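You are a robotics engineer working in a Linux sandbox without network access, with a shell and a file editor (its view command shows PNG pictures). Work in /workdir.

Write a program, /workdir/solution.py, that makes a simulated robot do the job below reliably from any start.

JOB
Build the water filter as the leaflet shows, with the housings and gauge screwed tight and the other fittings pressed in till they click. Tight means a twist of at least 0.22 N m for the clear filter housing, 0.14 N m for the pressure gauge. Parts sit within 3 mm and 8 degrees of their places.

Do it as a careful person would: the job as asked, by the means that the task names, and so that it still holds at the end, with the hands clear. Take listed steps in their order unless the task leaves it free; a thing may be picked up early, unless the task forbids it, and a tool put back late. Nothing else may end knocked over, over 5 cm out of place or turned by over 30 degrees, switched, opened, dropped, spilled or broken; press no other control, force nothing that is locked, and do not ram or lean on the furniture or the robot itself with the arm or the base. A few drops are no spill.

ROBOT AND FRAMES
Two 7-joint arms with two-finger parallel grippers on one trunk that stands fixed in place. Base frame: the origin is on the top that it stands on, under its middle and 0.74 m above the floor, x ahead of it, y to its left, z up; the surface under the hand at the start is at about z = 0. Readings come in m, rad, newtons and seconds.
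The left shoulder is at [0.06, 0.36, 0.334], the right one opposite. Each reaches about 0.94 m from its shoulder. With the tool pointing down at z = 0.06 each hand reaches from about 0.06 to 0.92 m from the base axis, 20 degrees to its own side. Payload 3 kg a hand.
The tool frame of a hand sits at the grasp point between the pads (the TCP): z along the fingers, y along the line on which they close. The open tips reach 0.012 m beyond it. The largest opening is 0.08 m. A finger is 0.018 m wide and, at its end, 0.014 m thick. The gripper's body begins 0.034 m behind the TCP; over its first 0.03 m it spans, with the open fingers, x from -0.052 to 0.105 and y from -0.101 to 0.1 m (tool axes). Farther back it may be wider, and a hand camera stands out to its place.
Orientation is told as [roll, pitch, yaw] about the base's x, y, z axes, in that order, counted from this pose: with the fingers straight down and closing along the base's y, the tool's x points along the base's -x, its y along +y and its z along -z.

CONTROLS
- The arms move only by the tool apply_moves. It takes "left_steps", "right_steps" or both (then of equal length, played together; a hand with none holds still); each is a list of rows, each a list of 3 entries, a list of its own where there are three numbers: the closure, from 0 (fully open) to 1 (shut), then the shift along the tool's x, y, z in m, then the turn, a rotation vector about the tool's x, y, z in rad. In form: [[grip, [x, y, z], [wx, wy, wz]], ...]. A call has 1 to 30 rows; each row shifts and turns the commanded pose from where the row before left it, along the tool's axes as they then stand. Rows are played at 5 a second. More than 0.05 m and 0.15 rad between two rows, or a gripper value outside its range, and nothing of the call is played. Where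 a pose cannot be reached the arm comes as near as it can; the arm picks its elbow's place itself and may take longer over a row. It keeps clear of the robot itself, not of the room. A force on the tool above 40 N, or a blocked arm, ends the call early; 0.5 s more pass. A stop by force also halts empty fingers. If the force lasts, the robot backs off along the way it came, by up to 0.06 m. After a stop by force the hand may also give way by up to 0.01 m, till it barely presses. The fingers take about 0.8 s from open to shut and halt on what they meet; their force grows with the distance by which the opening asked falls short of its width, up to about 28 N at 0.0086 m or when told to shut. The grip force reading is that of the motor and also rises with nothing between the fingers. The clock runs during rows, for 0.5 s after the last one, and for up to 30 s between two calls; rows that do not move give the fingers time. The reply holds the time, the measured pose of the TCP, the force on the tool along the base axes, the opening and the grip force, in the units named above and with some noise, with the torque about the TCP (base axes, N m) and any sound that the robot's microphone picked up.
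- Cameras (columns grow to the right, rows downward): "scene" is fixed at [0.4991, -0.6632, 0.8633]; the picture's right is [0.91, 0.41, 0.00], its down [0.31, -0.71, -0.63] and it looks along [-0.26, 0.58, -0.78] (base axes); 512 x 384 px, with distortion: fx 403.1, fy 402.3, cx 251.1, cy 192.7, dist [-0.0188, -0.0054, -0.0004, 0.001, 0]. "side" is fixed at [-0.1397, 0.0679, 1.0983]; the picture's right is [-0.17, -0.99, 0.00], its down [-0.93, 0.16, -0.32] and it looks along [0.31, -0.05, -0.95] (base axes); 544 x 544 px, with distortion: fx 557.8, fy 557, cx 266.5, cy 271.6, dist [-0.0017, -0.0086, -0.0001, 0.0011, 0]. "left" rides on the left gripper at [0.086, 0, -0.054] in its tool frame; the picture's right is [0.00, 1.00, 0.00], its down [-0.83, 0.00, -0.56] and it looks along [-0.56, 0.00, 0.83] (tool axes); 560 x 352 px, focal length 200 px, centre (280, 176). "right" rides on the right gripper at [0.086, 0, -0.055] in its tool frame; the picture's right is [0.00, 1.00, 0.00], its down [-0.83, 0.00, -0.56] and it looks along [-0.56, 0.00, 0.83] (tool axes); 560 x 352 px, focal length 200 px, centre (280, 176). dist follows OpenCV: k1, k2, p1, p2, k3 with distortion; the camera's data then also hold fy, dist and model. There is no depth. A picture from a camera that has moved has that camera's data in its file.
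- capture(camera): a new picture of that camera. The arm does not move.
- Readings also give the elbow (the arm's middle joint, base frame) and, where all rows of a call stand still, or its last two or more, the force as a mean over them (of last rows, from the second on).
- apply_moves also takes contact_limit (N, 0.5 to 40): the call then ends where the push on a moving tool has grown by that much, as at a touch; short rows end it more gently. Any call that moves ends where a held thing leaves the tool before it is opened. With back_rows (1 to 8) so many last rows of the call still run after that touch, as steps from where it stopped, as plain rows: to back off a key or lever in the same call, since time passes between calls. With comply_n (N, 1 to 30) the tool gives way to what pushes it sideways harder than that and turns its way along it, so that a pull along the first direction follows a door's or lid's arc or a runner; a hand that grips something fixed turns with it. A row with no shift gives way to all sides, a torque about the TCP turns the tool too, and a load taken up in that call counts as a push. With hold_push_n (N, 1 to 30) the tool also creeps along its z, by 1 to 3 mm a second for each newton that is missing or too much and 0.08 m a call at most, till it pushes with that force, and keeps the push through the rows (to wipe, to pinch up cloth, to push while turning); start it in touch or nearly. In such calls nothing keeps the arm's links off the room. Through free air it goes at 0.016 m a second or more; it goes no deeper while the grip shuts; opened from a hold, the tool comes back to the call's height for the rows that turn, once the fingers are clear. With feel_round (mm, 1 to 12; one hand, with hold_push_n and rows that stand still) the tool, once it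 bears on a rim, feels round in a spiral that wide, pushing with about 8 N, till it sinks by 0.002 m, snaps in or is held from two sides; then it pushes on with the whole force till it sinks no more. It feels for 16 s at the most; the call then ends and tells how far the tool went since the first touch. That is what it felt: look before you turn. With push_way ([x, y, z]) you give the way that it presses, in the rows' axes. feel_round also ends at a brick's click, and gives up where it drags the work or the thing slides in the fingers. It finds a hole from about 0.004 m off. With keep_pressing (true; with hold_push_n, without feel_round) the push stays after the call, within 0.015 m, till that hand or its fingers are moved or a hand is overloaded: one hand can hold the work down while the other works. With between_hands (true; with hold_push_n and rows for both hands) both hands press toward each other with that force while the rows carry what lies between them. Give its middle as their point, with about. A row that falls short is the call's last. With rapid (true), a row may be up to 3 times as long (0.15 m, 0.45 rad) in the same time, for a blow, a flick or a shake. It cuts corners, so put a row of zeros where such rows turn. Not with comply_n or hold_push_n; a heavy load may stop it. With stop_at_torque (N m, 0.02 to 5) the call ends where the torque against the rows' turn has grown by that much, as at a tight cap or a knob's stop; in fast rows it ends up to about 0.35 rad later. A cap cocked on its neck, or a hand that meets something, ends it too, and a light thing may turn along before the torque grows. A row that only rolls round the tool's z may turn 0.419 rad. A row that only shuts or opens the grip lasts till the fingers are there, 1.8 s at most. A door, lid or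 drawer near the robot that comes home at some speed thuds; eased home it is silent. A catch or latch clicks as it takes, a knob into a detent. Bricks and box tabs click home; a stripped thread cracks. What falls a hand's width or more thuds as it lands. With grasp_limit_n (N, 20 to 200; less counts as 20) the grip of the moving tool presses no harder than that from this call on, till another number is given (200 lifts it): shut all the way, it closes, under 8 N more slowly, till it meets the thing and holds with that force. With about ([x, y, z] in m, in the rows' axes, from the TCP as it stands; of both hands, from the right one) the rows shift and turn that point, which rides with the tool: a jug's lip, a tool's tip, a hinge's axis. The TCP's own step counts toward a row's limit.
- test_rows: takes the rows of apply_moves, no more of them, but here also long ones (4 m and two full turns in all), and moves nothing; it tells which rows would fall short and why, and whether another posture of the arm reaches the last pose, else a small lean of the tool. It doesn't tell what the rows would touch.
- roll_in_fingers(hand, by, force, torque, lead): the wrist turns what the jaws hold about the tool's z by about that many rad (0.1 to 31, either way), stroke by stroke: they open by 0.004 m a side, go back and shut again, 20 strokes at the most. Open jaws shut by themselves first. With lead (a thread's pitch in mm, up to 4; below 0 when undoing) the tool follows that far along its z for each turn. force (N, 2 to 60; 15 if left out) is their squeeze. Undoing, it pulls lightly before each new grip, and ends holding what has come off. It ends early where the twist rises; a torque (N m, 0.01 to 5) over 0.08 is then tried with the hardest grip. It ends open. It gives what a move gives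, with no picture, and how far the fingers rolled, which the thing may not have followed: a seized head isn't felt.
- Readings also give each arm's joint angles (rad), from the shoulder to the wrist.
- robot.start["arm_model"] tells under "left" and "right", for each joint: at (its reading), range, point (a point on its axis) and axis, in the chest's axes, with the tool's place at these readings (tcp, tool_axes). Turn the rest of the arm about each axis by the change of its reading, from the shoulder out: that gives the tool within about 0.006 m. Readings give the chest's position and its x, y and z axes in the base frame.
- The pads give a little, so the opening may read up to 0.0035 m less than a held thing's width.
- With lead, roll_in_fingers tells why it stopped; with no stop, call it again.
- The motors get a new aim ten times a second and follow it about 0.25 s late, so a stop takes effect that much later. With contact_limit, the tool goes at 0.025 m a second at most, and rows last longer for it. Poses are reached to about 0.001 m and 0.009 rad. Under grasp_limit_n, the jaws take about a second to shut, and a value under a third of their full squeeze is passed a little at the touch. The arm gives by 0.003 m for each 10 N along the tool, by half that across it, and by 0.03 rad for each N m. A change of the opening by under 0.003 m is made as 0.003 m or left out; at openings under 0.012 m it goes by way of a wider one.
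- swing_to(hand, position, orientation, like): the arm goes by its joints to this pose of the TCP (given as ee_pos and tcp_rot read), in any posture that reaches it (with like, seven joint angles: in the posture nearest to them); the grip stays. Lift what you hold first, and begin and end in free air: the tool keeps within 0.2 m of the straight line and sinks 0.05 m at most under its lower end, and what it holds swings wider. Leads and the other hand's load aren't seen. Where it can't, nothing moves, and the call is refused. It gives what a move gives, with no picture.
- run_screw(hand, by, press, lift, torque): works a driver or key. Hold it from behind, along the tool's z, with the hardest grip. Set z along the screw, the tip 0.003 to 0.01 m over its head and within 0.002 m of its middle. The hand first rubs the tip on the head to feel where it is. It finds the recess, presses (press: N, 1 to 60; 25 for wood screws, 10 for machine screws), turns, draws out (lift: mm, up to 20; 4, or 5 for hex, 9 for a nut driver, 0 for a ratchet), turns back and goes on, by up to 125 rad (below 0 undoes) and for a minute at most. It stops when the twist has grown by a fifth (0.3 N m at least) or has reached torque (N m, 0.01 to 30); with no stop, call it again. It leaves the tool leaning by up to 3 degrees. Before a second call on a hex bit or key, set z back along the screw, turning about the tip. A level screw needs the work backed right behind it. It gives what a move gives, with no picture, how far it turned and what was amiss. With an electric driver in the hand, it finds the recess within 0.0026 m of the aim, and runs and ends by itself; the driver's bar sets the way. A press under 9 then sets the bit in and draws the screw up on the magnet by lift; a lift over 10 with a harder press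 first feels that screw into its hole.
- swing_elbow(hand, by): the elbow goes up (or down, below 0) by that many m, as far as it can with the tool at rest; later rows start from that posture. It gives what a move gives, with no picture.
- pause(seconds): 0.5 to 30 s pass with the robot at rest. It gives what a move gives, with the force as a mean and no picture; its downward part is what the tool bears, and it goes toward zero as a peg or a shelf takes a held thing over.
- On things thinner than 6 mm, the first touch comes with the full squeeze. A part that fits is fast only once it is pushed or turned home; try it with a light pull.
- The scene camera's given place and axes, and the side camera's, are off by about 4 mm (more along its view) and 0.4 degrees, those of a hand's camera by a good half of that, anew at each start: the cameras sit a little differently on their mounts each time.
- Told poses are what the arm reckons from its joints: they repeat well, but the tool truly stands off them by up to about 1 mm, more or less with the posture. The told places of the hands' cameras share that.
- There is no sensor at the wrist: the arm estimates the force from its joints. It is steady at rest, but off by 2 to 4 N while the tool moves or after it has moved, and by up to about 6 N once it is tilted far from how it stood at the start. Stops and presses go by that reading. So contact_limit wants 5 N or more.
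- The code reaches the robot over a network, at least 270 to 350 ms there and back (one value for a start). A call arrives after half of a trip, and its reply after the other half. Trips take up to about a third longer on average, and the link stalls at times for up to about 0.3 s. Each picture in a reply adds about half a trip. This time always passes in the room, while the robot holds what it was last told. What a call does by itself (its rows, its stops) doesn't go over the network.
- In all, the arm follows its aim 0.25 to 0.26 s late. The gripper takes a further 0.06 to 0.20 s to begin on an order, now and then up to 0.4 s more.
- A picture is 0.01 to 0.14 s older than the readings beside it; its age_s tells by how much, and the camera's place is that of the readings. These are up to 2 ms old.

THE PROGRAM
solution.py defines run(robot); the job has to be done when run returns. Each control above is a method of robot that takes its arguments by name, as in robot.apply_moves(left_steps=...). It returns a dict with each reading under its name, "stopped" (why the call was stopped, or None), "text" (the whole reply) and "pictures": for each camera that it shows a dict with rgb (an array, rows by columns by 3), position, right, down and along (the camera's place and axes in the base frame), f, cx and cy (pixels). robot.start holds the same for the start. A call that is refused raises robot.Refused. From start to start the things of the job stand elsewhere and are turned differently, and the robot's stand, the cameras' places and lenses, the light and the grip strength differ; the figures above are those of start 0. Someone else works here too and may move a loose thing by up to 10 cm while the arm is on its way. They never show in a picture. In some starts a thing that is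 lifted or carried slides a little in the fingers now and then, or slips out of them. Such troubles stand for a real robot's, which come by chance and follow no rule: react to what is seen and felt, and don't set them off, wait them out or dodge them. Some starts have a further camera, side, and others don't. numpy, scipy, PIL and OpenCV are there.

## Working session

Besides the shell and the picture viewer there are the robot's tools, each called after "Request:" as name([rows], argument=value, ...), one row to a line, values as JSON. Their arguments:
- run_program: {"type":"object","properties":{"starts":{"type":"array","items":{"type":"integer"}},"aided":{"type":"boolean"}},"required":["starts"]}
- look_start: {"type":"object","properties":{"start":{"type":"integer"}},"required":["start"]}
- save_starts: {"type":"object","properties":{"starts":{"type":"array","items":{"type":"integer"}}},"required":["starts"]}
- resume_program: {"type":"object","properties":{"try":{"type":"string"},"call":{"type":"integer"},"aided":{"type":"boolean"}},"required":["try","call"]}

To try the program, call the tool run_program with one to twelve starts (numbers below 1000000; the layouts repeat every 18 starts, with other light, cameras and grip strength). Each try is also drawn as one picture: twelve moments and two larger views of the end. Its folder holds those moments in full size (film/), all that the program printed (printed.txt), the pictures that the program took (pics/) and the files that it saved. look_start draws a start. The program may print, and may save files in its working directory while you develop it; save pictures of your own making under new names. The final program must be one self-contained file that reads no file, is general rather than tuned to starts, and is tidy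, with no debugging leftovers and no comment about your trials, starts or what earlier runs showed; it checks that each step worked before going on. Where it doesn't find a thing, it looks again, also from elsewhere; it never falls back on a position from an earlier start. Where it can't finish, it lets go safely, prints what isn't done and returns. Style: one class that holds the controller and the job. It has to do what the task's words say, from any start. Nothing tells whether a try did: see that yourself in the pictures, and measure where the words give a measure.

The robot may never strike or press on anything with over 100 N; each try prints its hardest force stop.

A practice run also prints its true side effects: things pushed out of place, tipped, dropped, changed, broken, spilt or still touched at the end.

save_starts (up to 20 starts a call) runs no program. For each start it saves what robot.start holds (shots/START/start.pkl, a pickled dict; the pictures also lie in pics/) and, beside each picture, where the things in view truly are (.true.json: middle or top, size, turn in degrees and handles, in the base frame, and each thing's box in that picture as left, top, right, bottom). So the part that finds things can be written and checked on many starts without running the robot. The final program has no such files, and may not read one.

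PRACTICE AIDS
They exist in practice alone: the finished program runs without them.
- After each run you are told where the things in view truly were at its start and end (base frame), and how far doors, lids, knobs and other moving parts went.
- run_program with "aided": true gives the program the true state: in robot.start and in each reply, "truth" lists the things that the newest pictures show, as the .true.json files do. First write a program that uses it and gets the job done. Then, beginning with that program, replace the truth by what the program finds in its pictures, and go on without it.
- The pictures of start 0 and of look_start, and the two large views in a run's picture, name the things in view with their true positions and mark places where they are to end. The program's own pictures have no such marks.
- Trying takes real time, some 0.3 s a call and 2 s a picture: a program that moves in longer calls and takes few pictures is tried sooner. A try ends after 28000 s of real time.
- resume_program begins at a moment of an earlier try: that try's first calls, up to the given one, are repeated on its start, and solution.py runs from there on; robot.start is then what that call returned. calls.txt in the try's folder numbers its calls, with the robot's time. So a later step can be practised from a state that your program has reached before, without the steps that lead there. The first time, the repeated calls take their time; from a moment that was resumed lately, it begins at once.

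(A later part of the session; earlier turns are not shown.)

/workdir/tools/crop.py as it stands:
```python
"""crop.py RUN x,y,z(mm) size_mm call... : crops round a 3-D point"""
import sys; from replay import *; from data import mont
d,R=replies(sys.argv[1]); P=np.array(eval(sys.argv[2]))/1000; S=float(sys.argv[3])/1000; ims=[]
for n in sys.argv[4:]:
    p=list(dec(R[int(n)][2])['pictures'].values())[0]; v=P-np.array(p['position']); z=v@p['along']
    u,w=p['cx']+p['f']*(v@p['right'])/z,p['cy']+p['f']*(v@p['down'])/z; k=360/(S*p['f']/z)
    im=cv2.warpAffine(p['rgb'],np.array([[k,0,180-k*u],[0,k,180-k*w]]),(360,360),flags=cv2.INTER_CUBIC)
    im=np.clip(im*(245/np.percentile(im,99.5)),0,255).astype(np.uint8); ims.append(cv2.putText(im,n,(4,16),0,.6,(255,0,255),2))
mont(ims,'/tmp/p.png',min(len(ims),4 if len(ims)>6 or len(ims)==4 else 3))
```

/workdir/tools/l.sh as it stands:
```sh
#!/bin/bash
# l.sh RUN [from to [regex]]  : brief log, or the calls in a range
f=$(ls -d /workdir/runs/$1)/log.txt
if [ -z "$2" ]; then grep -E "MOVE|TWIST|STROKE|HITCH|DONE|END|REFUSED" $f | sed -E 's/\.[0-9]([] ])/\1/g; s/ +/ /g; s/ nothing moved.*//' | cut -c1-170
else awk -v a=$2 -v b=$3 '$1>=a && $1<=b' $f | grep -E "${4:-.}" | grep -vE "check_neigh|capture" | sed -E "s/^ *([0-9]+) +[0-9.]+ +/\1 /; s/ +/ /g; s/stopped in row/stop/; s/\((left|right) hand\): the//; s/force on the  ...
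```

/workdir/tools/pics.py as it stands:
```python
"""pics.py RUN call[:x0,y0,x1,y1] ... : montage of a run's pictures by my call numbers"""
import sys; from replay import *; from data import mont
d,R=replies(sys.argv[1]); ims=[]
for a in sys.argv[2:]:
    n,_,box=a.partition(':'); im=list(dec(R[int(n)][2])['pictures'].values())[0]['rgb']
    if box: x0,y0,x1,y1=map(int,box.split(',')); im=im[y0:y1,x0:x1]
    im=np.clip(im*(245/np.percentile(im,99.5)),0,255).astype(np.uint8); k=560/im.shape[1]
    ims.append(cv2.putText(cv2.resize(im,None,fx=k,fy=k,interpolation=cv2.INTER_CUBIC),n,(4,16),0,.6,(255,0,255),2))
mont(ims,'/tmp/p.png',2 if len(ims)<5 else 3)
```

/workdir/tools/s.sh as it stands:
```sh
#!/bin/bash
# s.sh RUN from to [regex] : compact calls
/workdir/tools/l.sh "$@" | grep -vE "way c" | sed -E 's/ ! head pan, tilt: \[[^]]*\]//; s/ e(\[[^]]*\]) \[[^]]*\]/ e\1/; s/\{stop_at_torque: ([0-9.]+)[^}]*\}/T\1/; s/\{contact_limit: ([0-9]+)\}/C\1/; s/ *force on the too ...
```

```bash
cd /workdir; tools/s.sh 029_start208 36 75 | cut -c1-220 | head -120; cat tools/snap.py
```

```text
36 . r 1 [191.3 218.9 26.7] op 3.6 
37 . r 3 [190.8 218.9 50.5] op 3.6 
38 . r 2 [191.8 218.2 140.0] op 3.6 
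39 . r swing [364.4 -86.3 216.2] op 1.8 dq0.01
40 prior ring [375.5 -62.1 206.5] err[-7.5 3.9 4.5] tilt 0.2/13
40 held ring s0.78 f0.54 [377.1 -63.1 206.5] err[-5.9 2.9 4.5] tilt 0.1/13
41 . r 4 [362.2 -85.7 80.6] op 1.8 
42 prior ring [373.5 -61.6 70.9] err[-6.5 4.4 3.9] tilt 0.2/13
42 held ring s0.83 f0.56 [374.7 -62.5 70.9] err[-5.3 3.5 3.9] tilt 0.4/13
43 . r 5 C8 [363.0 -86.5 68.8] e[0.2 -0.8 2.1] F [0.2, -0.4, 7.7] op 2.1 
44 . r 1 [363.2 -85.2 69.4] op 2.1 
45 . r 5 [362.5 -85.5 108.3] op 9.9 
46 . r 1 [362.7 -85.4 108.2] op 0.0 
47 ringfit down 0.65 hung 0.95 m0.44 [375.2 -62.9 35.8] err[-6.8 2.1 -12.2] tilt 0.0/22
47 HITCH ring is not where it was 
48 . r 1 [362.7 -85.4 108.2] op 12.0 
49 . r 2 [362.6 -85.5 169.1] op 12.0 
50 . r 1 [362.7 -85.4 168.7] op 0.0 
51 . r swing [445.9 -458.7 461.8] op 0.0 dq0.02
52 . l swing [427.3 48.7 208.1] op 80.1 dq0.03
54 . l swing [263.3 -114.2 208.5] op 80.1 dq0.02
56 . l swing [463.4 -111.5 221.0] op 80.1 dq0.01
57 search ring s1.01 f0.71 [381.1 -64.9 47.6] err[-0.9 0.1 -0.4] tilt 22.7/22
57 MOVE poke left [352.2 -52.9 70.8] tilt0 op0 c0.1
58 . l 1 [463.1 -111.7 221.1] op 0.0 
59 . l swing [351.5 -53.0 160.6] op 0.0 dq0.00
60 . l 2 [352.7 -53.3 100.9] op 0.0 
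61 track base s0.88 f0.77 d[-0.4 0.4 -0.1] [287.9 -79.0 27.9] err[-0.1 -0.0 -1.1] tilt 0.0/0 yaw -154.3/-154.0
62 . l 1 [353.3 -54.0 74.7] op 0.0 
63 . l 11 C24 [352.7 -53.4 66.8] e[-0.0 0.2 8.9] op 0.0 ! stop 11
64 . l 3 [352.4 -53.0 120.8] op 0.0 
65 ringfit down 0.63 hung 0.95 m0.46 [376.1 -63.2 36.0] err[-4.9 0.8 -13.0] tilt 0.0/21
65 MOVE poke left [388.9 -84.8 71.0] tilt0 op0 c0.1
66 . l 1 [352.6 -53.0 120.4] op 12.0 
67 . l 1 [352.5 -53.0 150.7] op 12.0 
68 . l 1 [352.6 -53.1 150.4] op 0.0 
69 . l swing [389.0 -84.3 160.8] op 0.0 dq0.04
70 . l 2 [389.0 -85.0 101.4] op 0.0 
72 . l 1 [389.4 -85.0 73.1] op 0.0 
73 . l 11 C24 [389.4 -85.0 62.9] e[0.4 0.1 5.1] F [-1.8, 4.7, 12.6] op 0.0 
74 . l 4 [388.4 -85.5 121.1] op 0.0 
75 ringfit down 0.69 hung 1.10 m0.57 [376.2 -63.4 35.9] err[-3.8 0.6 -12.1] tilt 0.0/22
75 MOVE poke left [388.9 -84.8 70.9] tilt0 op0 c0.1
"""snap.py RUN call : replays and pickles the builder's state to /tmp/snap_RUN_call.pkl ; load with get(RUN,call) (current src)"""
import sys,os,pickle
from replay import *
def get(run,call):
    f=f'/tmp/snap_{run}_{call}.pkl'
    if not os.path.exists(f):
        G=replay(run,call); b=G['_D'].b; print('replayed to',G['_D'].calls,list(G.get('L',{}))[-6:])
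        d={k:v for k,v in vars(b).items() if k!='robot' and not callable(v)}; d['state']={**d['state'],'pictures':{}}
        for t in d['things']+d['missing']+[a.part for a in d['arms'] if a.part]: t.screens=[]
        pickle.dump(d,open(f,'wb'))
    import lib; G=vars(lib)
    if 'FilterBuilder' not in G: exec(compile(open('/workdir/src/60_builder.py').read(),'/workdir/src/60_builder.py','exec'),G)
    b=G['FilterBuilder'].__new__(G['FilterBuilder']); b.found_last=None; vars(b).update(pickle.load(open(f,'rb')))
    for t in b.things+b.missing+[a.part for a in b.arms if a.part]: t.shape=G['SHAPES'][t.kind]
    return b
```

```bash
cd /workdir/tools; export OMP_NUM_THREADS=1; python crop.py 029_start208 378,-63,48 90 42 47 53 55 57 61 65 75; cp /tmp/p.png /tmp/p1.png; python pics.py 029_start208 40:150,120,450,352 42:150,120,450,352
```

```text
(no output)
```

View /tmp/p1.png

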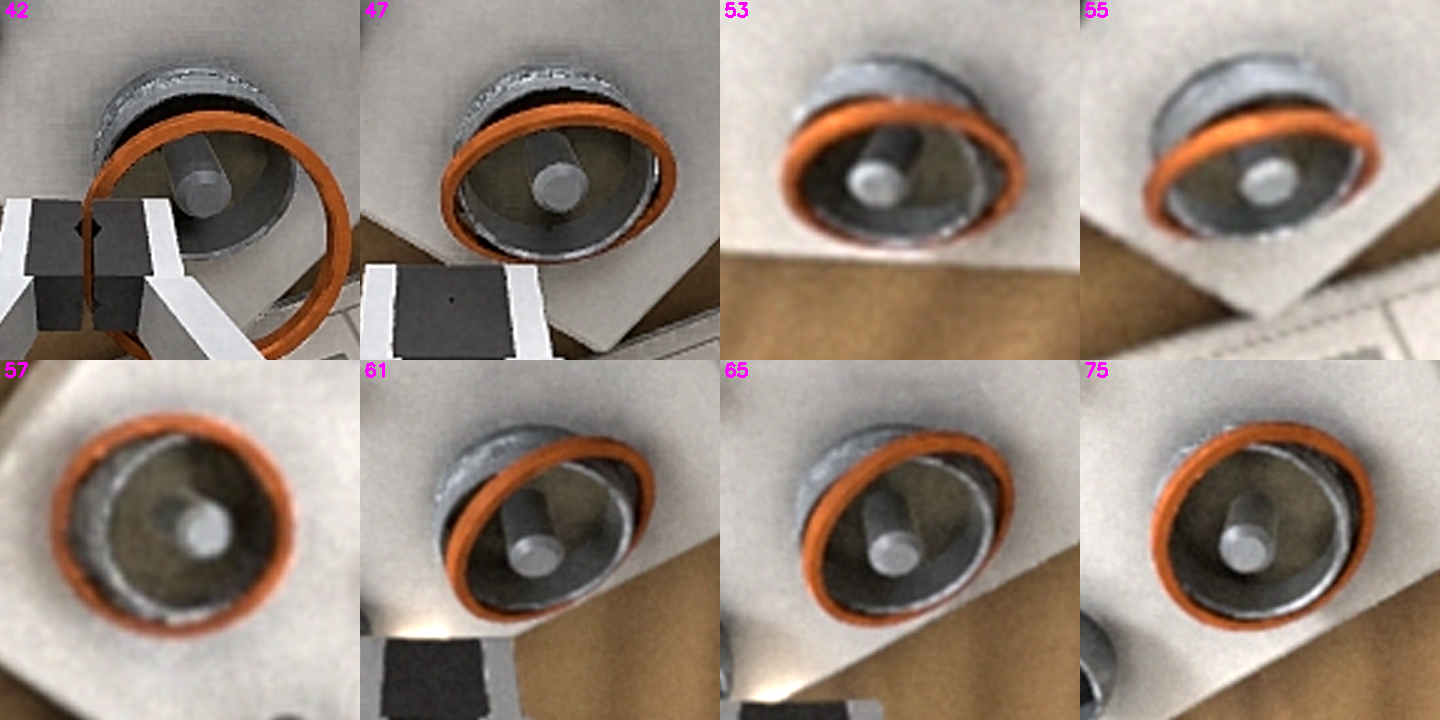

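View /tmp/p.png

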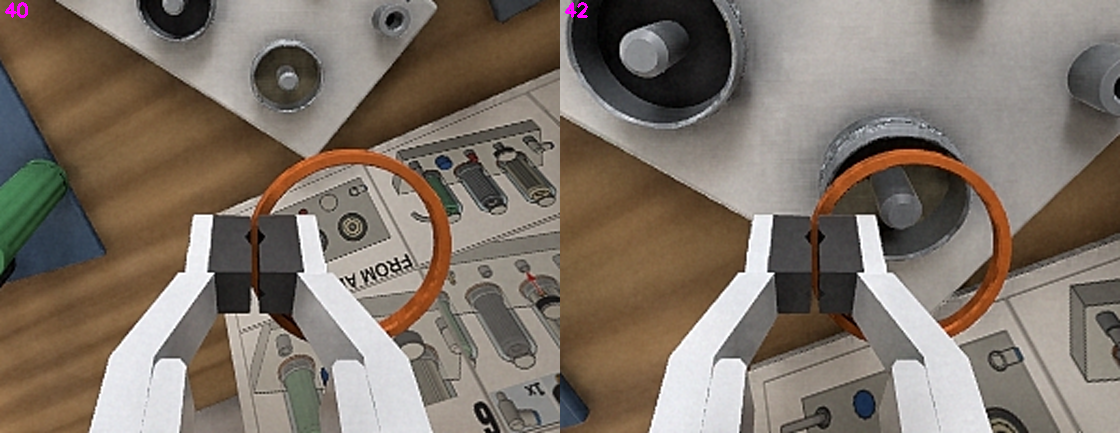

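```bash
cd /workdir; cat src/42_plan.py
```

```text
# ------------------------------------------------------ room for the hand

CELL, MAP_LOW, MAP_SIZE = 1.5 * MM, np.array([-0.15, -0.85]), np.array([720, 1160])
# Margins of the fingers and of the hand's body, in cells, and what it costs to have less.
MARGINS = (((1, np.inf), (2, 1.5), (4, 0.5)), ((2, np.inf), (4, 4.0), (7, 2.0), (10, 0.8)))


def shell(rods, blocks, step, count):
    shape = make_shape(rods, blocks, step)
    return np.float32(np.vstack([shape.points[clearance(shape, shape.points) > -MM], skin(shape, count).points]))


HAND_POINTS = shell([rod(-110, -94, 32), rod(-140, -110, 44), rod(-180, -140, 51),
                     rod((0, 0, -125), (-62, -62, -125), 16), rod((30, 0, -96), (85, 0, -75), 9)],
                    [block((-20, -102, -105), (20, 102, -34)), block((-52, -16, -80), (-20, 16, -43)),
                     block((-14, -15, -28), (14, 15, 0), within=frame(CAMERA_PLACE, turn(-34 * DEG * Y)))], 8 * MM, 330)
FINGER_POINTS = shell([], finger_blocks(0.002), 4 * MM, 120)
FINGER_SIDES = np.float32(np.sign(FINGER_POINTS) * Y)


def cells_of(points):
    return np.int32((points[..., :2] - np.float32(MAP_LOW)) / np.float32(CELL) + 0.5).clip(0, MAP_SIZE - 1)


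@functools.lru_cache(120)
def top_view(kind, pose_bytes):
    """The window of the map that a thing covers, and the heights of its top there."""
    shape, pose = SHAPES[kind], np.frombuffer(pose_bytes).reshape(4, 4)
    corners = cells_of(carry(pose, shape.middle + CORNERS * shape.half))
    window = tuple(slice(low, high + 1) for low, high in zip(corners.min(0), corners.max(0)))
    spots = np.moveaxis(np.mgrid[window], 0, -1) * CELL + MAP_LOW
    eye = np.append(spots.mean((0, 1)) + 0.1, 1000)
    rays = np.pad(spots.reshape(-1, 2), ((0, 0), (0, 1))) - eye
    depth = cast(shape, local(pose, eye), rays @ pose[:3, :3]).min(1).reshape(spots.shape[:2])
    return window, np.float32(eye[2] * (1 - np.minimum(depth, 1)))


def relief(things, widest=10):
    """Height maps of the things, widened by 0, 1, 2 ... cells."""
    maps = [np.zeros(MAP_SIZE, np.float32)]
    for thing in things:
        window, heights = top_view(thing.kind, thing.pose.tobytes())
        maps[0][window] = np.maximum(maps[0][window], heights)
    for k in range(widest):
        maps.append(cv2.dilate(maps[-1], cv2.getStructuringElement((cv2.MORPH_CROSS, cv2.MORPH_RECT)[k % 2], (3, 3))))
    return maps


def headroom(maps, poses, points):
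    """For each height map and pose, how far the lowest of the points stays above the map."""
    room = np.empty((len(maps), len(poses)))
    for first in range(0, len(poses), 200):
        some = np.float32(poses[first:first + 200])
        x, y, z = (some[:, :3, :3] @ np.float32(points.T) + some[:, :3, 3:]).transpose(1, 0, 2)
        row, column = (np.int32((value - float(low)) / CELL + 0.5).clip(0, size - 1)
                       for value, low, size in zip((x, y), MAP_LOW, MAP_SIZE))
        index = row * MAP_SIZE[1] + column
        room[:, first:first + 200] = [(z - heights.take(index)).min(1) for heights in maps]
    return room


def finger_points(opening):
    return FINGER_POINTS + FINGER_SIDES * (opening / 2 - MM)


def crowding(maps, tools, points, margins, above):
    """What it costs that the points have little room when the tool comes straight down to each pose."""
    cells, prices = np.transpose(margins)
    room = headroom([maps[int(k)] for k in cells], tools, points)
    return np.where(room < np.reshape(above(cells), (-1, 1)), prices[:, None], 0).sum(0)


def hand_costs(maps, own, tools, grip):
    """For each tool pose at a part, what the hand's place costs and how wide the fingers may open there."""
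    costs = (np.arccos(np.clip(-tools[:, 2, 2], -1, 1)) / (45 * DEG)) ** 2 + 15 * tools[:, 2, 1] ** 2
    costs += np.clip(2.2 - 5 * tools[:, 2, :3] @ unit(CAMERA_PLACE), 0, 2.5)
    costs[(tools[:, 2, 2] > 0.1) | (np.abs(tools[:, 2, 1]) > 0.6)] = np.inf
    openings, live = np.zeros(len(tools)), np.isfinite(costs)
    costs[live] += crowding(maps, tools[live], HAND_POINTS, MARGINS[1], lambda cells: 0.7 * CELL * cells)
    live = np.isfinite(costs)
    costs[live] += crowding(own, tools[live], HAND_POINTS, [(2, np.inf)], lambda cells: 0.003)
    costs[live] += crowding(maps, tools[live], finger_points(grip.width), MARGINS[0][:1], lambda cells: 0.0004)
    live = np.isfinite(costs)
    widths, tries = grip.width + 2 * MM * np.array(grip.gaps), []
    for rank, points in enumerate(map(finger_points, widths)):
        tries.append(0.6 * rank + crowding(maps, tools[live], points, MARGINS[0], lambda cells: 0.0004)
                     + crowding(own, tools[live], points, MARGINS[0][:1], lambda cells: 0.0004))
    costs[live] += np.min(tries, 0)
    openings[live] = widths[np.argmin(tries, 0)]
    return costs, openings


def arm_room(chain, postures, things, idle):
    """How far the arm stays from the things, arm and hand from the idle arm, and the wrist from the shoulder."""
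    frames = joint_frames(chain, postures)
    balls = arm_balls(frames)
    room = room_round(things + [idle], balls.reshape(-1, 3), 0.13).reshape(balls.shape[:2])
    room = np.minimum(room, balls[..., 2]) - ARM_RADII
    hand = frames[:, 7, :3] @ np.array([(0, -0.09, -0.07, 1), (0, 0.09, -0.07, 1), (0.1, 0, -0.07, 1)]).T
    hand_room = room_round([idle], hand.transpose(0, 2, 1).reshape(-1, 3), 0.06).reshape(-1, 3) - 0.01
    wrist, axle = balls[:, -1] - chain.shoulder, frames[:, 1, :3, 2]
    wrist_room = np.linalg.norm(wrist - axle * np.sum(wrist * axle, 1, keepdims=True).clip(-0.08, 0.08), axis=1) - 0.14
    return np.min([room.min(1), hand_room.min(1), 4 * wrist_room], 0)


def arm_costs(chain, postures, things, idle):
    costs = posture_costs(chain, postures)
    live = np.isfinite(costs)
    room = arm_room(chain, postures[live], things, idle)
    costs[live] += np.where(room > 0, 1.5 * np.exp(-np.abs(room) / 0.015), np.inf)
    return costs


def reach_costs(chain, tools, rise, things, idle, thorough=False):
    """What it costs the arm to come down by `rise` to each tool pose, and its posture there."""
    tries = []
    for style in POSTURE_STYLES if thorough else POSTURE_STYLES[:2]:
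        postures = rung = postures_for(chain, tools, *style)
        costs = arm_costs(chain, postures, things, idle)
        for height in (rise / 2, rise):
            rung = follow(chain, rung, frame(height * Z) @ tools)
            costs = np.maximum(costs, arm_costs(chain, rung, things, idle))
        tries.append((costs, postures))
    costs, postures = map(np.array, zip(*tries))
    best = costs.argmin(0), np.arange(len(tools))
    return costs[best], postures[best]


# ------------------------------------------------------------------ grips

def hold(width, tips, cost=0.0, beyond=None, aside=0, spins=(0,), leans=(0, 90), gaps=(9, 4), back=0):
    """A way to hold a part, in mm and degrees: the fingertips come down to the height `tips` of the upright
    part and pass its axis by at most `beyond`. The hand leans about the line of closing, either way, and
    draws `back` from the part before it rises."""
    leans = {side * lean for lean in range(leans[0], leans[1] + 1, (*leans, 15)[2]) for side in (-1, 1)}
    return Record(width=width, tips=tips, cost=cost, beyond=beyond, aside=aside, spins=spins, leans=leans, gaps=gaps,
                  back=back)


def barrel_holds(width, *heights):
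    return ([hold(width, tips, 0.3 + 0.1 * rank ** 2, gaps=(12, 5)) for rank, tips in enumerate(heights)]
            + [hold(width, tips, 1.5, 4, leans=(45, 135), gaps=(12, 8, 5)) for tips in (5, 38, 70)])


HOLDS = {
    "ring": [hold(3.6, tips, cost, aside=side * 26.5, leans=leans, gaps=(5, 3.2)) for side in (-1, 1)
             for tips, cost, leans in ((-2.5, 0, (0, 45)), (0.6, 4.5, (0, 45)), (0.6, 5, (50, 55, 5)))],
    **{colour: barrel_holds(40.2, 55, 45, 66, 76) for colour in COLLARS},
    "housing": [hold(30.8, 98), hold(30.8, 98, 1.5, 3, leans=(60, 90), gaps=(10, 7, 4))] + barrel_holds(54.6, 73, 50),
    "elbow": [hold(37.1, tips, cost, beyond, side * -9.45, (side * 90,), leans) for side in (-1, 1)
              for tips, cost, beyond, leans in ((18, 0, None, (0, 60)), (26, 1, None, (10, 30, 5)),
                                                (21, 0.3, 7, (36, 90, 6)), (21, 2, 4, (45, 135)))]
    + [hold(18.2, 18, 0.5, spins=(0, 180), leans=(0, 60))],
    "gauge": [hold(39.5, 16), hold(39.5, 21, 0.5), hold(39.5, 18, 1.5, 5, leans=(45, 180))],
    "stopper": [hold(15.2, 12.5), hold(15.2, 15.5, 1.0), hold(15.2, 12.5, 0.4, 5, leans=(30, 135))],
    "knob": [hold(29, 2.5), hold(29, 8, 0.8), hold(29, 12, 2.0), hold(29, 2.5, 0.8, 8, leans=(30, 180))],
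    "spout": [hold(9.3, 100, 0.5, spins=(-40, 40, 140, 220), leans=(30, 60), gaps=(26, 18)),
              hold(9.3, 70, spins=(-30, 0, 30, 150, 180, 210), leans=(45, 90), gaps=(18, 9)),
              hold(9.3, 121, 6, spins=(0, 180), leans=(0, 45)),
              *[hold(9.3, tips, cost, beyond, spins=(-90, 90), leans=(60, 105), back=28)
                for tips in (70, 90) for cost, beyond in ((1.5, None), (4, 5), (6, 3))]],
}
SHUT = Record(width=0, gaps=(0,))


@functools.lru_cache(None)
def grips_of(kind):
    """All the poses of the tool in a part's frame at which it may be held."""
    grips = []
    for way in HOLDS[kind]:
        for spin, lean in itertools.product(way.spins, np.radians(sorted(way.leans))):
            sine, cosine = abs(math.sin(lean)), math.cos(lean)
            depth, span = 9 * sine + max(12 * cosine, -9 * cosine), 12 * sine + 9 * abs(cosine)
            shy = max(0, span - (way.beyond or span))
            if kind == "ring" and lean:
                bite = 2.5 - way.tips
                shy = 12 * sine - 9 * cosine + (min(18 * cosine, bite * cosine / sine) - bite * sine / cosine) / 2
            place = np.array([shy * np.sign(lean), way.aside, way.tips + depth]) * MM
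            pose = frame(axes=turn(spin * DEG * Z)) @ frame(place, turn(lean * Y) @ DOWN)
            eye = carry(pose, CAMERA_PLACE)
            blind = length(eye[:2]) < 0.045 and kind != "ring" or kind == "spout" and eye[0] > 3 * abs(eye[1])
            grips.append(Record(pose=pose, width=way.width * MM, gaps=way.gaps, back=way.back * MM,
                                cost=way.cost + blind * (8 if kind == "spout" else 0.8), unsure=False))
    return grips


def rolled_grips(tilt):
    """Grips on a tilted ring, rolled round its wall so that the fingers close level at its high or its low side."""
    return [Record(**{**vars(grip), "cost": grip.cost + 2, "pose": turned(grip.pose, roll, pinched_wall(grip.pose))})
            for grip in grips_of("ring") for roll in (turn(tilt * X), turn(-tilt * X)) if tilt > 10 * DEG]


def rough_grips(part):
    """Grips right across a small part that does not stand, where it is narrow and two of its sides face each other."""
    if part.kind == "ring":
        return rolled_grips(math.acos(min(abs(part.pose[2, 2]), 1)))
    grips, points = [], carry(part.pose, np.vstack([part.shape.points, probes(part.kind).hull]))
    for spin in spins(36) if part.shape.reach < 0.04 and part.pose[2, 2] < 0.9 else ():
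        along = points @ spin[:, 1]
        ends = np.array([points[np.abs(along - end) < MM].mean(0) for end in (along.min(), along.max())])
        narrowest = min(np.ptp(points @ spin @ level(angle * DEG)) for angle in range(60, 121, 5))
        if np.ptp(along) < 1.06 * narrowest and angle_between(ends[1] - ends[0], spin[:, 1]) < 20 * DEG:
            tips = max(points[:, 2].min() + 0.0025, ends[:, 2].min() - 0.008)
            for lean in np.radians(range(-45, 46, 15)):
                place = np.append(ends.mean(0)[:2], tips + 0.009 * abs(math.sin(lean)) + 0.012 * math.cos(lean))
                grips.append(Record(pose=inverse(part.pose) @ frame(place, spin @ turn(lean * Y) @ DOWN),
                                    width=np.ptp(along), gaps=(8, 4), back=0.0, cost=2.5, unsure=False))
    return grips[:7] if part.kind in ROUND and part.pose[2, 2] < -0.98 else grips


def alike_poses(kind, pose, flips=True):
    """The poses at which a part is much the same to the fingers, among them those that let them close level."""
    if kind not in ROUND:
        droop = np.clip(-pose[2, 0] * pose[2, 1], -0.2, 0.2)
        return np.array([pose @ frame(axes=turn(droop * Z))] + [pose] * bool(abs(droop) > 0.03))
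    slope = pose[2, :2] if length(pose[2, :2]) > 0.1 else pose[0, :2]
    poses = [pose @ frame(axes=turn((azimuth_of(slope) + k * 15 * DEG) * Z)) for k in range(24)]
    if flips and kind in TWO_ENDED:
        poses += [pose @ turned(np.eye(4), turn(math.pi * Y), SHAPES[kind].middle) for pose in poses]
    return np.array(poses)


# ------------------------------------------------------------------ plans

# The number of the grip by which a part is held now.
HELD = -1
SKEWS = np.array([(0, 0, 0), (0, 0, 7.5)])
# What it is taken to cost to get a part from a socket to its goal where one move does not do.
FURTHER_REGRIPS = 30


def failure_costs(arm, tools):
    """What it costs that poses are like those at which the arm has failed."""
    costs = np.zeros(len(tools))
    for tool in arm.failures:
        near = np.linalg.norm(tools[:, :3, 3] - tool[:3, 3], axis=1) < 0.02
        costs += near * 12 * np.exp(-np.sum((tools - tool)[:, :3, :3] ** 2, (1, 2)) / 0.3)
    return costs


def reached(scene, stances, rise):
    """Yields the hand's stances for each arm that can come down to them, with its posture and its cost added."""
    tools = np.array([stance.tool for stance in stances])
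    for arm in scene.arms * bool(stances):
        costs, postures = reach_costs(arm.chain, tools, rise, scene.things, arm.idle_twin, scene.thorough)
        for stance, cost, posture in zip(stances, costs + failure_costs(arm, tools), postures):
            if cost < np.inf:
                yield Record(**{**vars(stance), "cost": stance.cost + cost}, arm=arm, posture=posture)


def best_stances(scene, kind, pose, grips, rise, taking=False):
    """For each arm and each of the numbered grips, the easiest stance at a part with the given pose.

    The scene holds the arms that may be used, the other things with their maps, and stances that have failed.
    """
    own, poses, stances = relief([make_thing(kind, pose)], 2), alike_poses(kind, pose, taking), []
    if taking and scene.thorough:
        poses = np.concatenate([poses @ turned(np.eye(4), turn(skew * DEG), SHAPES[kind].middle) for skew in SKEWS])
    for number, grip in grips.items():
        tools = poses @ grip.pose
        drawn_back = tools @ frame(-grip.back * (not taking) * Z)
        costs, openings = hand_costs(scene.maps, scene.maps if number == HELD else own, drawn_back, grip)
        if grip.back:
            costs = np.maximum(costs, hand_costs(scene.maps, scene.maps, tools, grip)[0])
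        stances += [Record(grip=grip, number=number, part=poses[k], tool=tools[k], opening=openings[k], cost=costs[k])
                    for k in np.flatnonzero(np.isfinite(costs))]
    worst_first = sorted(reached(scene, stances, rise), key=lambda stance: -stance.cost)
    return {(stance.arm.name, stance.number): stance for stance in worst_first}


def hardship(scene, part):
    """What it costs at least to have a hand at a part."""
    grips = dict(enumerate(grips_of(part.kind) + rough_grips(part)))
    stances = best_stances(scene, part.kind, part.pose, grips, 0.05).values()
    return min([30] + [stance.cost + stance.grip.cost for stance in stances])


def best_move(takes, puts):
    """The easiest pair of stances that share an arm and a grip; its cost is infinite if there is none."""
    moves = [Record(take=takes[key], put=put, cost=takes[key].cost + put.cost + put.grip.cost)
             for key, put in puts.items() if key in takes]
    return min(moves, key=lambda move: move.cost, default=Record(cost=np.inf))


def at_rest(kind, pose, things):
    """A seen pose, set upright or level, and down on what bears it, where it nearly is so."""
    axis, levels = pose[:3, 2], (0, 8, 15, DECK) if kind == "ring" else (0, 8, DECK)
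    way = Z * np.sign(axis[2]) if abs(axis[2]) > 0.7 or kind in ("stopper", "gauge") else unit(axis * (1, 1, 0))
    if kind != "spout" and angle_between(axis, way) < (9 if SHAPES[kind].reach < 0.04 else 3 + 3 * abs(way[2])) * DEG:
        pose = turned(pose, turn_onto(axis, way), carry(pose, SHAPES[kind].middle))
    levels = [foot[2] / MM for foot in socket_feet(kind, things) if length(foot - pose[:3, 3]) < 0.012] or levels
    drop = min((foot_of(kind, pose) - height * MM for height in levels), key=abs)
    return shifted(pose, -drop * Z * (-0.004 < drop < (0.004 if kind == "ring" else 0.0025)))


def open_spots(maps, kind, old_place, count=4):
    """Flat places with room round them, within easy reach, where a part may be set down."""
    heights, reach = maps[0][::4, ::4], SHAPES[kind].reach
    spots = np.moveaxis(np.indices(heights.shape), 0, -1) * 4 * CELL + MAP_LOW
    flat = cv2.morphologyEx(heights, cv2.MORPH_GRADIENT, np.ones((3, 3))) < 0.001
    to_step, to_thing, to_tall = (4 * CELL * cv2.distanceTransform(np.uint8(mask), cv2.DIST_L2, 5) for mask in
                                  (flat & (heights < 0.01), maps[2][::4, ::4] < 0.02, maps[2][::4, ::4] < 0.06))
    from_arm = np.hypot(spots[..., 0] - 0.06, np.abs(spots[..., 1]) - 0.36)
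    merit = to_tall.clip(0, 0.16) + to_thing.clip(0, 0.08) - 2 * (np.abs(from_arm - 0.39) - 0.06).clip(0)
    merit -= (np.abs(spots[..., 1]) - 0.3).clip(0) + (0.1 - np.linalg.norm(spots - old_place[:2], axis=2)).clip(0)
    merit[(to_step < 0.6 * reach + 0.01) | (np.abs(spots[..., 1]) > 0.52) | (spots[..., 0] < 0.2)] = -np.inf
    for _ in range(count):
        best = np.unravel_index(merit.argmax(), merit.shape)
        if np.isfinite(merit[best]):
            yield np.append(spots[best], heights[best])
        merit[np.linalg.norm(spots - spots[best], axis=2) < 0.12] = -np.inf


def spins(count):
    return [turn(2 * math.pi * k / count * Z) for k in range(count)]


def stations(scene, part, anyhow):
    """Poses at which a part can be left for a new grip, each with the depth by which it sinks in there.

    A small part that stands on its head is tipped so far that it comes to lie. If a part has to be left `anyhow`,
    there are also other poses from which it may fall over.
    """
    kind, axes, count = part.kind, part.pose[:3, :3], 12 if scene.thorough else 6
    loose = [thing for thing in scene.things if thing.kind in HOLDS]
    for foot in socket_feet(kind, scene.things):
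        if room_round(loose, foot[None] + 0.015 * Z)[0] > 0.025:
            yield from ((frame(foot, spin), STEMS[kind][0] * MM) for spin in spins(1 if kind in ROUND else count))
    if axes[2, 2] < 0.55 and (axes[2, 2] > -0.55 or kind not in TWO_ENDED):
        tipped = 0.27 * Z * (axes[2, 2] < -0.9 and part.shape.reach < 0.04)
        axes = turn_onto(axes[:, 2], unit(level(azimuth_of(axes[:, 2])) - tipped)) @ axes
    standing = [np.eye(3)] * (kind not in STEMS)
    ways = [axes] * bool(abs(axes[2, 2]) < 0.9) + [part.pose[:3, :3]] * anyhow
    lying = [spin @ way for way in ways for spin in spins(4)]
    spots = list(open_spots(scene.maps, kind, middle_of(part)))
    for axes, spot in [*itertools.product(standing, spots), *itertools.product(lying, spots[:2])]:
        place = (spot - axes @ part.shape.middle) * (1, 1, 0) + (spot[2] - foot_of(kind, frame(axes=axes))) * Z
        yield frame(place, axes), 0.0


def plan_move(scene, part, goal, depth, detour, takes=None):
    """The next move of a part toward its goal: straight there or, where that is easier by `detour`, to a station.

    A part that is not round may also wait loosely in its goal, turned another way. With no goal, it is put aside.
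    """
    def stances(pose, sink, keys, final=False):
        found = best_stances(scene, part.kind, pose, {number: grips[number] for _, number in keys}, sink + 0.04)
        for stance in found.values():
            stance.depth, stance.final = sink, final
            blind = carry(stance.tool, CAMERA_PLACE)[2] < pose[2, 3] + 0.015
            stance.cost += 5 * (sink > 0) * blind + 40 * (sink > 0 or final) * stance.grip.unsure
        return found

    def by_way_of(pose, sink, keys, ends, beyond=np.inf):
        found = stances(pose, sink, keys)
        numbered = {number: grips[number] for _, number in ends} or dict(enumerate(grips_of(part.kind)))
        again = found and best_stances(scene, part.kind, pose, numbered, 0.05, True)
        if goal is None:
            rest = min([8] + [stance.cost for stance in again.values()])
        else:
            rest = min(best_move(again, ends).cost, beyond) + detour
        for stance in found.values():
            stance.cost += rest
        return found

    grips = dict(enumerate(grips_of(part.kind) + rough_grips(part)))
    takes = takes or best_stances(scene, part.kind, part.pose, grips, 0.05, True)
    grips.update({stance.number: stance.grip for stance in takes.values()})
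    keys = [(None, number) for number in grips if takes]
    puts = {} if goal is None else stances(goal, depth, keys, True)
    least = sum(min((stance.cost for stance in side.values()), default=0) for side in (takes, puts)) + detour
    if part.kind not in ROUND and puts and best_move(takes, puts).cost > least + 2:
        for found in [by_way_of(goal @ frame(0.002 * Z, spin), depth - 0.002, keys, puts) for spin in spins(8)[1:]]:
            puts.update({key: put for key, put in found.items() if key not in puts or put.cost < puts[key].cost})
    best = best_move(takes, puts)
    drops = [0] + [0.005] * scene.thorough + [0.02] * (goal is None and HELD in grips)
    for drop, (pose, sink) in itertools.product(drops, stations(scene, part, goal is None)):
        if not takes or best.cost < least + 4 or drop and best.cost < np.inf:
            break
        beyond = FURTHER_REGRIPS if puts and (sink or pose[2, 2] < -0.1) else np.inf
        found = by_way_of(shifted(pose, drop * Z), sink, takes, puts, beyond)
        best = min(best, best_move(takes, found), key=lambda move: move.cost)
    best.part = part
    return best


def any_axes(count, dice):
    """Random orientations of the tool that point more or less down."""
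    angles = dice.uniform(-1, 1, (count, 3)) ** (1, 3, 1) * (180, 25, 85)
    return Rotation.from_euler("ZXY", angles, degrees=True).as_matrix() @ DOWN


def random_tools(maps, part, span, dice, count=50000):
    """Yields tool poses that have a bit of the part between the pads and may have room."""
    axes = any_axes(count, dice)
    for _ in range(30):
        pads = dice.uniform((-1, -1, 0), 1, (count, 3)) ** (1, 3, 1) * (0.009, 0.8 * span, 0.01)
        tools = frames(carry(part.pose, dice.choice(probes(part.kind).spine, count)), axes) @ frames(-pads)
        for points in (finger_points(2 * part.shape.radius.min())[::9], HAND_POINTS[::5], HAND_POINTS):
            tools = tools[headroom(maps[1:2], tools, points)[0] > 0]
        yield from tools


def awkward_stances(maps, part, dice):
    """Yields any stances that there is room for and that should do to get a part out of a corner.

    The pads have to meet sides that face each other. They may be askew or off the middle, since they bring the
    part into line as they shut.
    """
    faces, pose, own = skin(part.shape, 2000), alike_poses(part.kind, part.pose)[0], relief([part], 2)
    points, normals = carry(part.pose, faces.points), faces.normals @ part.pose[:3, :3].T
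    span = 0.012 if part.kind in ("ring", "spout") else 0.036
    for tool in itertools.islice(random_tools(maps, part, span, dice), 15000):
        seen, facing = local(tool, points), normals @ tool[:3, 1]
        inside = np.flatnonzero(np.all(np.abs(seen) < (0.007, span, 0.008), 1))
        first, last = inside[np.argsort(seen[inside, 1])[[0, -1]]] if len(inside) else (0, 0)
        if min(-facing[first], facing[last], -normals[first] @ normals[last]) > 0.87:
            width, aside = seen[last, 1] - seen[first, 1], (seen[last, 1] + seen[first, 1]) / 2
            bite = np.abs(facing[inside]) @ faces.areas[inside]
            grip = Record(pose=inverse(pose) @ tool @ frame(aside * Y), width=width, back=0.0, unsure=True,
                          gaps=np.minimum(abs(aside) + np.array([0.009, 0.006, 0.003]), 0.04 - width / 2) / MM,
                          cost=21 - 15 * facing[last] + 3e-4 / bite + abs(aside) * (200 + 1000 * abs(tool[2, 1])))
            (cost,), (opening,) = hand_costs(maps, own, tool[None], grip)
            if cost < np.inf:
                yield Record(grip=grip, tool=tool, opening=opening, cost=cost)


def plan_rescue(scene, part, dice):
    """The move that takes a part out of a corner by an awkward grip and leaves it in the open."""
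    stances = list(itertools.islice(awkward_stances(scene.maps, part, dice), 2000))
    takes = sorted(reached(scene, stances, 0.05), key=lambda stance: stance.cost + stance.grip.cost)
    takes = {(stance.arm.name, k): Record(**vars(stance), number=k) for k, stance in enumerate(takes[:30])}
    return plan_move(scene, part, None, 0, 0, takes) if takes else Record(cost=np.inf)
```

```bash
cd /workdir; cat src/20_models.py; cat tools/ed.py; cat tools/replay.py; cat tools/b.sh; grep -c "MOVE poke" runs/02[0-9]*/log.txt | grep -v ":0"
```

```text
# ----------------------------------------------------------------- things

def finger_blocks(opening):
    half = opening / 2 / MM
    steps = ((9, 0, 14, -9, 12), (10, 6, 21, -19, -9), (11, 10, 27, -35, -19))
    return [block((-w, side * (half + inner), top), (w, side * (half + outer), tip))
            for side in (-1, 1) for w, inner, outer, top, tip in steps]


def pad_lines():
    """Edges of the open fingers that their own camera sees."""
    lines = (((8.7, 41.5, 9.83), (8.7, 52.8, 9.83)), ((8.7, 49.28, -5.1), (8.7, 49.28, 7.8)),
             ((8.7, 54.32, -2.5), (8.7, 54.32, 7.8)), ((8.7, 54.32, -3.46), (10.4, 67.05, -26)),
             ((-8, 41.5, -6.6), (-8, 47.8, -6.6)), ((-6, 47.03, -6.6), (6, 47.03, -6.6)))
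    return make_shape([rod(*np.multiply(line, (1, side, 1)), 0, rims="") for line in lines for side in (-1, 1)],
                      step=1.5 * MM)


PALM = [block((-19, -102, -60), (19, 102, -34))]
PAD_LINES = pad_lines()
CAMERA_PLACE = np.array([86, 0, -54]) * MM

# The table top reaches this far from the corner of the walls.
TABLE_SIZE = np.array([0.79, 1.37, 0])
DECK = 34
COLLARS = {"cream": (-86, 24), "black": (0, 24), "green": (86, 24)}
PORTS = {"elbow": (-120, -44), "gauge": (-60, -44), "stopper": (0, -44), "knob": (60, -44), "spout": (120, -44)}
# Sockets on the parts boards: x, y, top and bore.
SOCKETS = {"grey board": ((-42, -5, 22, 5), (52, -5, 22, 5)), "blue board": ((0, -80, 21, 5), (45, 92, 29, 6.3))}
# Length and radius of the fittings' stems.
STEMS = {"elbow": (12, 4.7), "gauge": (11, 4.5), "stopper": (10.5, 4.3), "spout": (18, 5.9)}
FURNITURE = ("base", "leaflet", "grey board", "blue board")
TWO_ENDED = ("ring", *COLLARS)
ROUND = ("housing", "stopper", "knob", "gauge", *TWO_ENDED)


def base_shape():
    rods = []
    for colour, (x, y) in COLLARS.items():
        rods += [rod((x, y, DECK), (x, y, 48.5), 23.9, bore=21.8, rims="S"),
                 rod((x, y, 37), (x, y, 50.7), 22.4, bore=21.8, rims="se"), rod((x, y, 37), (x, y, 56), 6.4),
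                 rod((x, y, DECK), (x, y, 36.9), 21.8, colour, rims="")]
    for port, radius, bore, top in (("elbow", 10, 5.1, 47.7), ("gauge", 9, 5.2, 45.5), ("stopper", 9, 4.9, 45.5),
                                    ("knob", 9, 0, 40), ("knob", 3.9, 0, 52.5), ("spout", 11, 6.2, 53.5)):
        rods.append(rod(PORTS[port] + (DECK,), PORTS[port] + (top,), radius, bore=bore, rims="SEe"))
    for z in (3.5, DECK - 3.5):
        rods += pipe([(141.5 * a, 66.5 * b, z) for a, b in ((1, 1), (-1, 1), (-1, -1), (1, -1), (1, 1))], 3.5, None)
    return make_shape(rods, [block((-145, -70, 3.5), (145, 70, DECK - 3.5), "white", edges=False),
                             block((-141.5, -66.5, 0), (141.5, 66.5, DECK), "white", edges=False)], 4 * MM)


def socket_rods(board):
    return [solid for x, y, top, bore in SOCKETS[board] for solid in
            (rod((x, y, 8), (x, y, top), bore + 3.2, bore=bore, rims="Ee"),
             rod((x, y, 8), (x, y, top - 3), bore - 0.5, "black", rims=""))]


def board_shape(name, colour, rails=()):
    sockets = [rod((x, y, 8), (x, y, top), bore + 3, bore=bore, rims="e") for x, y, top, bore in SOCKETS[name]]
    bars = [block((x - 2, -117.5, 8), (x + 2, -53.5, 15), edges=False) for x in rails]
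    return make_shape(sockets, [block((-124.5, -124.5, 0), (124.5, 124.5, 8), colour)] + bars, 6 * MM)


def leaflet_shape():
    front, back = frame((0, -99 * MM, 0), turn(-30 * DEG * X)), frame((0, 96.5 * MM, 0), turn(9.5 * DEG * X))
    return make_shape([], [block((-210.5, 0, 5.5), (210.5, 1, 303), "white", front),
                           block((-200, -1, 0), (200, 0, 265), None, back, edges=False)], 8 * MM)


def spout_shape():
    bend = [(29.8 * (1 - math.cos(a)), 0, 124.1 + 29.8 * math.sin(a)) for a in np.linspace(0, 162 * DEG, 9)]
    tube = pipe([(0, 0, 38)] + bend, 4.55, "steel")
    tube[-1].rims = "E"
    return make_shape(tube + [rod(0, 18, 5.9, "steel", rims="S"), rod(18, 37.5, 9.8, "steel")])


SHAPES = {
    "base": base_shape(),
    "robot": make_shape([rod(0, 75, 48), rod((0, 0, 75), (-120, 0, 1030), 20)]
                        + [rod((60, y, 0), (60, y, 400), 72) for y in (-360, 360)],
                        [block((-125, -31, 75), (62, 31, 98))]),
    "berth": make_shape([rod((60, y, 40), (60, y, 430), 95) for y in (-360, 360)]),
    "walls": make_shape([], [block((0, -1700, 0), (150, 150, 1500)), block((-1200, 0, 0), (150, 150, 1500))], 1.0),
    "leaflet": leaflet_shape(),
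    "grey board": board_shape("grey board", "grey", [x + side for x in (-84, 0, 84) for side in (-14.5, 14.5)]),
    "blue board": board_shape("blue board", "azure"),
    **{f"{board} sockets": make_shape(socket_rods(board), step=2 * MM) for board in SOCKETS},
    "ring": make_shape(pipe([26.8 * level(k * math.pi / 10) + 2 * Z for k in range(21)], 2, "orange"), step=6 * MM),
    "housing": make_shape([rod(0, 11, 27.3, rims="S"), rod(11, 93, 27.3, "clear", rims="E"),
                           rod(93, 111.3, 15.3, "white", rims="E")], step=4 * MM),
    **{colour: make_shape([rod(0.7, 91.3, 20.1, colour, bore=6.8)]) for colour in COLLARS},
    "stopper": make_shape([rod(0, 10.5, 4.3, "red"), rod(10.5, 25, 7.85, "red")], step=1.5 * MM),
    "knob": make_shape([rod(0, 12, 14.4, "blue", bore=4.5, rims="Ss"), rod(12, 17.5, 14.4, "blue", rims=""),
                        rod(17.5, 19, 14, "blue", rims="E")], step=2 * MM),
    "gauge": make_shape([rod(0, 12, 4.5, rims="S"), rod(12, 20, 6.5, rims=""), rod(20, 33.5, 20, "black"),
                         rod(33.5, 34, 17.8, "white", rims="E")]),
    "elbow": make_shape([rod(0, 12.6, 4.7, "white", rims="S"), rod(12.6, 36.5, 9.05, "white"),
                         rod(36.5, 38.9, 6.5, "white", rims="E"), rod((7, 0, 29), (24, 0, 29), 7.6, "white", rims="E"),
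                         rod((24, 0, 29), (28, 0, 29), 6.3, "blue", rims="E")], step=2 * MM),
    "spout": spout_shape(),
}
import glob
def sub(old,new,count=1):
    hits=[f for f in glob.glob('/workdir/src/*.py') if old in open(f).read()]
    assert len(hits)==1,(hits,old[:80])
    s=open(hits[0]).read(); assert s.count(old)==count,(s.count(old),old[:80]); open(hits[0],'w').write(s.replace(old,new))
def span(start,end,new):
    hits=[f for f in glob.glob('/workdir/src/[1-8]*.py') if start in open(f).read()]
    assert len(hits)==1,(hits,start)
    s=open(hits[0]).read(); a=s.index(start); b=s.index(end,a+len(start)) if end else len(s); open(hits[0],'w').write(s[:a]+new+s[b:])
"""replay.py RUN [src]: feeds a run's recorded replies to its solution (or to the current src); stops when calls differ"""
import sys,glob,pickle,cv2,numpy as np
class Done(BaseException): pass
def replies(run):
    import os; os.environ["START"]=run.split("start")[-1]
    d=glob.glob(f'/workdir/runs/{run}')[0]; out=[]
    with open(d+'/replies.pkl','rb') as f:
        try:
            while 1: out.append(pickle.load(f))
        except EOFError: pass
    return d,out
def dec(r): return {**r,'pictures':{c:{**p,'rgb':cv2.imdecode(p['rgb'],1)} for c,p in r['pictures'].items()}}
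class Fake:
    class Refused(Exception): pass
    def __init__(s,R,upto=1e9): s.R=R; s.k=0; s.start=dec(R[0][2]); s.upto=upto
    def __getattr__(s,name):
        def call(**k):
            s.k+=1
            if s.k>=len(s.R) or s.k>s.upto or s.R[s.k][0]!=name: raise Done(s.k)
            r=s.R[s.k][2]
            if isinstance(r,str): raise s.Refused(r)
            return dec(r)
        return call
def replay(run,upto=1e9,current=False):
    d,R=replies(run); G={'__name__':'sol'}
    if current:
        for f in sorted(glob.glob('/workdir/src/[1-9]*.py')): exec(compile(open(f).read(),f,'exec'),G)
    else: exec(compile(open(d+'/solution.py').read(),d+'/solution.py','exec'),G)
    try: G['run'](Fake(R,upto),False)
    except Done as e:
        tb=e.__traceback__; G['L']={}
        while tb: G['L'][tb.tb_frame.f_code.co_name]=tb.tb_frame.f_locals; tb=tb.tb_next
    return G
#!/bin/bash
# b.sh RUNGLOB : one compact line of events per run
for d in /workdir/runs/$1; do echo -n "$(basename $d): "; grep -E "MOVE|TWIST|HITCH|DONE|END|REFUSED|left the tool" $d/log.txt | awk '
/left the tool/{printf "DROP@%s ",$1; next}
$3=="MOVE"{ if($4=="poke") printf "poke "; else if($0!~/final/) printf ">st@%s ",$1; next}
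$3=="DONE"{printf "%s|%s ",toupper(substr($4,1,2)),$1; next}
$3=="TWIST"{printf "t%s ",$4; next}
$3=="REFUSED"{printf "ref@%s ",$1; next}
$3=="END"{printf "END %s %ss %s %s",$4,$2,$5,$6; next}
{s=""; for(i=5;i<=NF;i++) if($i!="the") s=s substr($i,1,4) "_"; s=substr(s,1,17); if(s==last) printf "+@%s ",$1; else printf "!%s@%s ",s,$1; last=s}'; echo; done
runs/020_start100/log.txt:1
runs/020_start102/log.txt:3
runs/020_start104/log.txt:3
runs/020_start105/log.txt:1
runs/020_start90/log.txt:1
runs/020_start91/log.txt:1
runs/020_start92/log.txt:2
runs/020_start97/log.txt:2
runs/020_start98/log.txt:2
runs/021_start111/log.txt:1
runs/021_start112/log.txt:1
runs/021_start113/log.txt:6
runs/021_start114/log.txt:3
runs/021_start117/log.txt:2
runs/021_start125/log.txt:3
runs/023_start108/log.txt:5
runs/023_start114/log.txt:1
runs/023_start126/log.txt:1
runs/023_start127/log.txt:1
runs/023_start134/log.txt:1
runs/023_start138/log.txt:1
runs/023_start139/log.txt:1
runs/023_start141/log.txt:1
runs/025_start163/log.txt:1
runs/025_start164/log.txt:2
runs/025_start167/log.txt:5
runs/025_start169/log.txt:2
runs/025_start170/log.txt:1
runs/025_start174/log.txt:6
runs/025_start176/log.txt:5
runs/025_start177/log.txt:1
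runs/025_start178/log.txt:3
runs/026_start180/log.txt:7
runs/026_start181/log.txt:2
runs/026_start183/log.txt:9
runs/026_start185/log.txt:3
runs/026_start189/log.txt:4
runs/028_start197/log.txt:1
runs/028_start200/log.txt:2
runs/028_start201/log.txt:3
runs/028_start203/log.txt:6
runs/028_start204/log.txt:1
runs/028_start205/log.txt:7
runs/028_start207/log.txt:1
runs/029_start208/log.txt:29
runs/029_start210/log.txt:2
runs/029_start211/log.txt:1
runs/029_start212/log.txt:1
runs/029_start213/log.txt:1
runs/029_start215/log.txt:3
runs/029_start216/log.txt:2
runs/029_start217/log.txt:1
```

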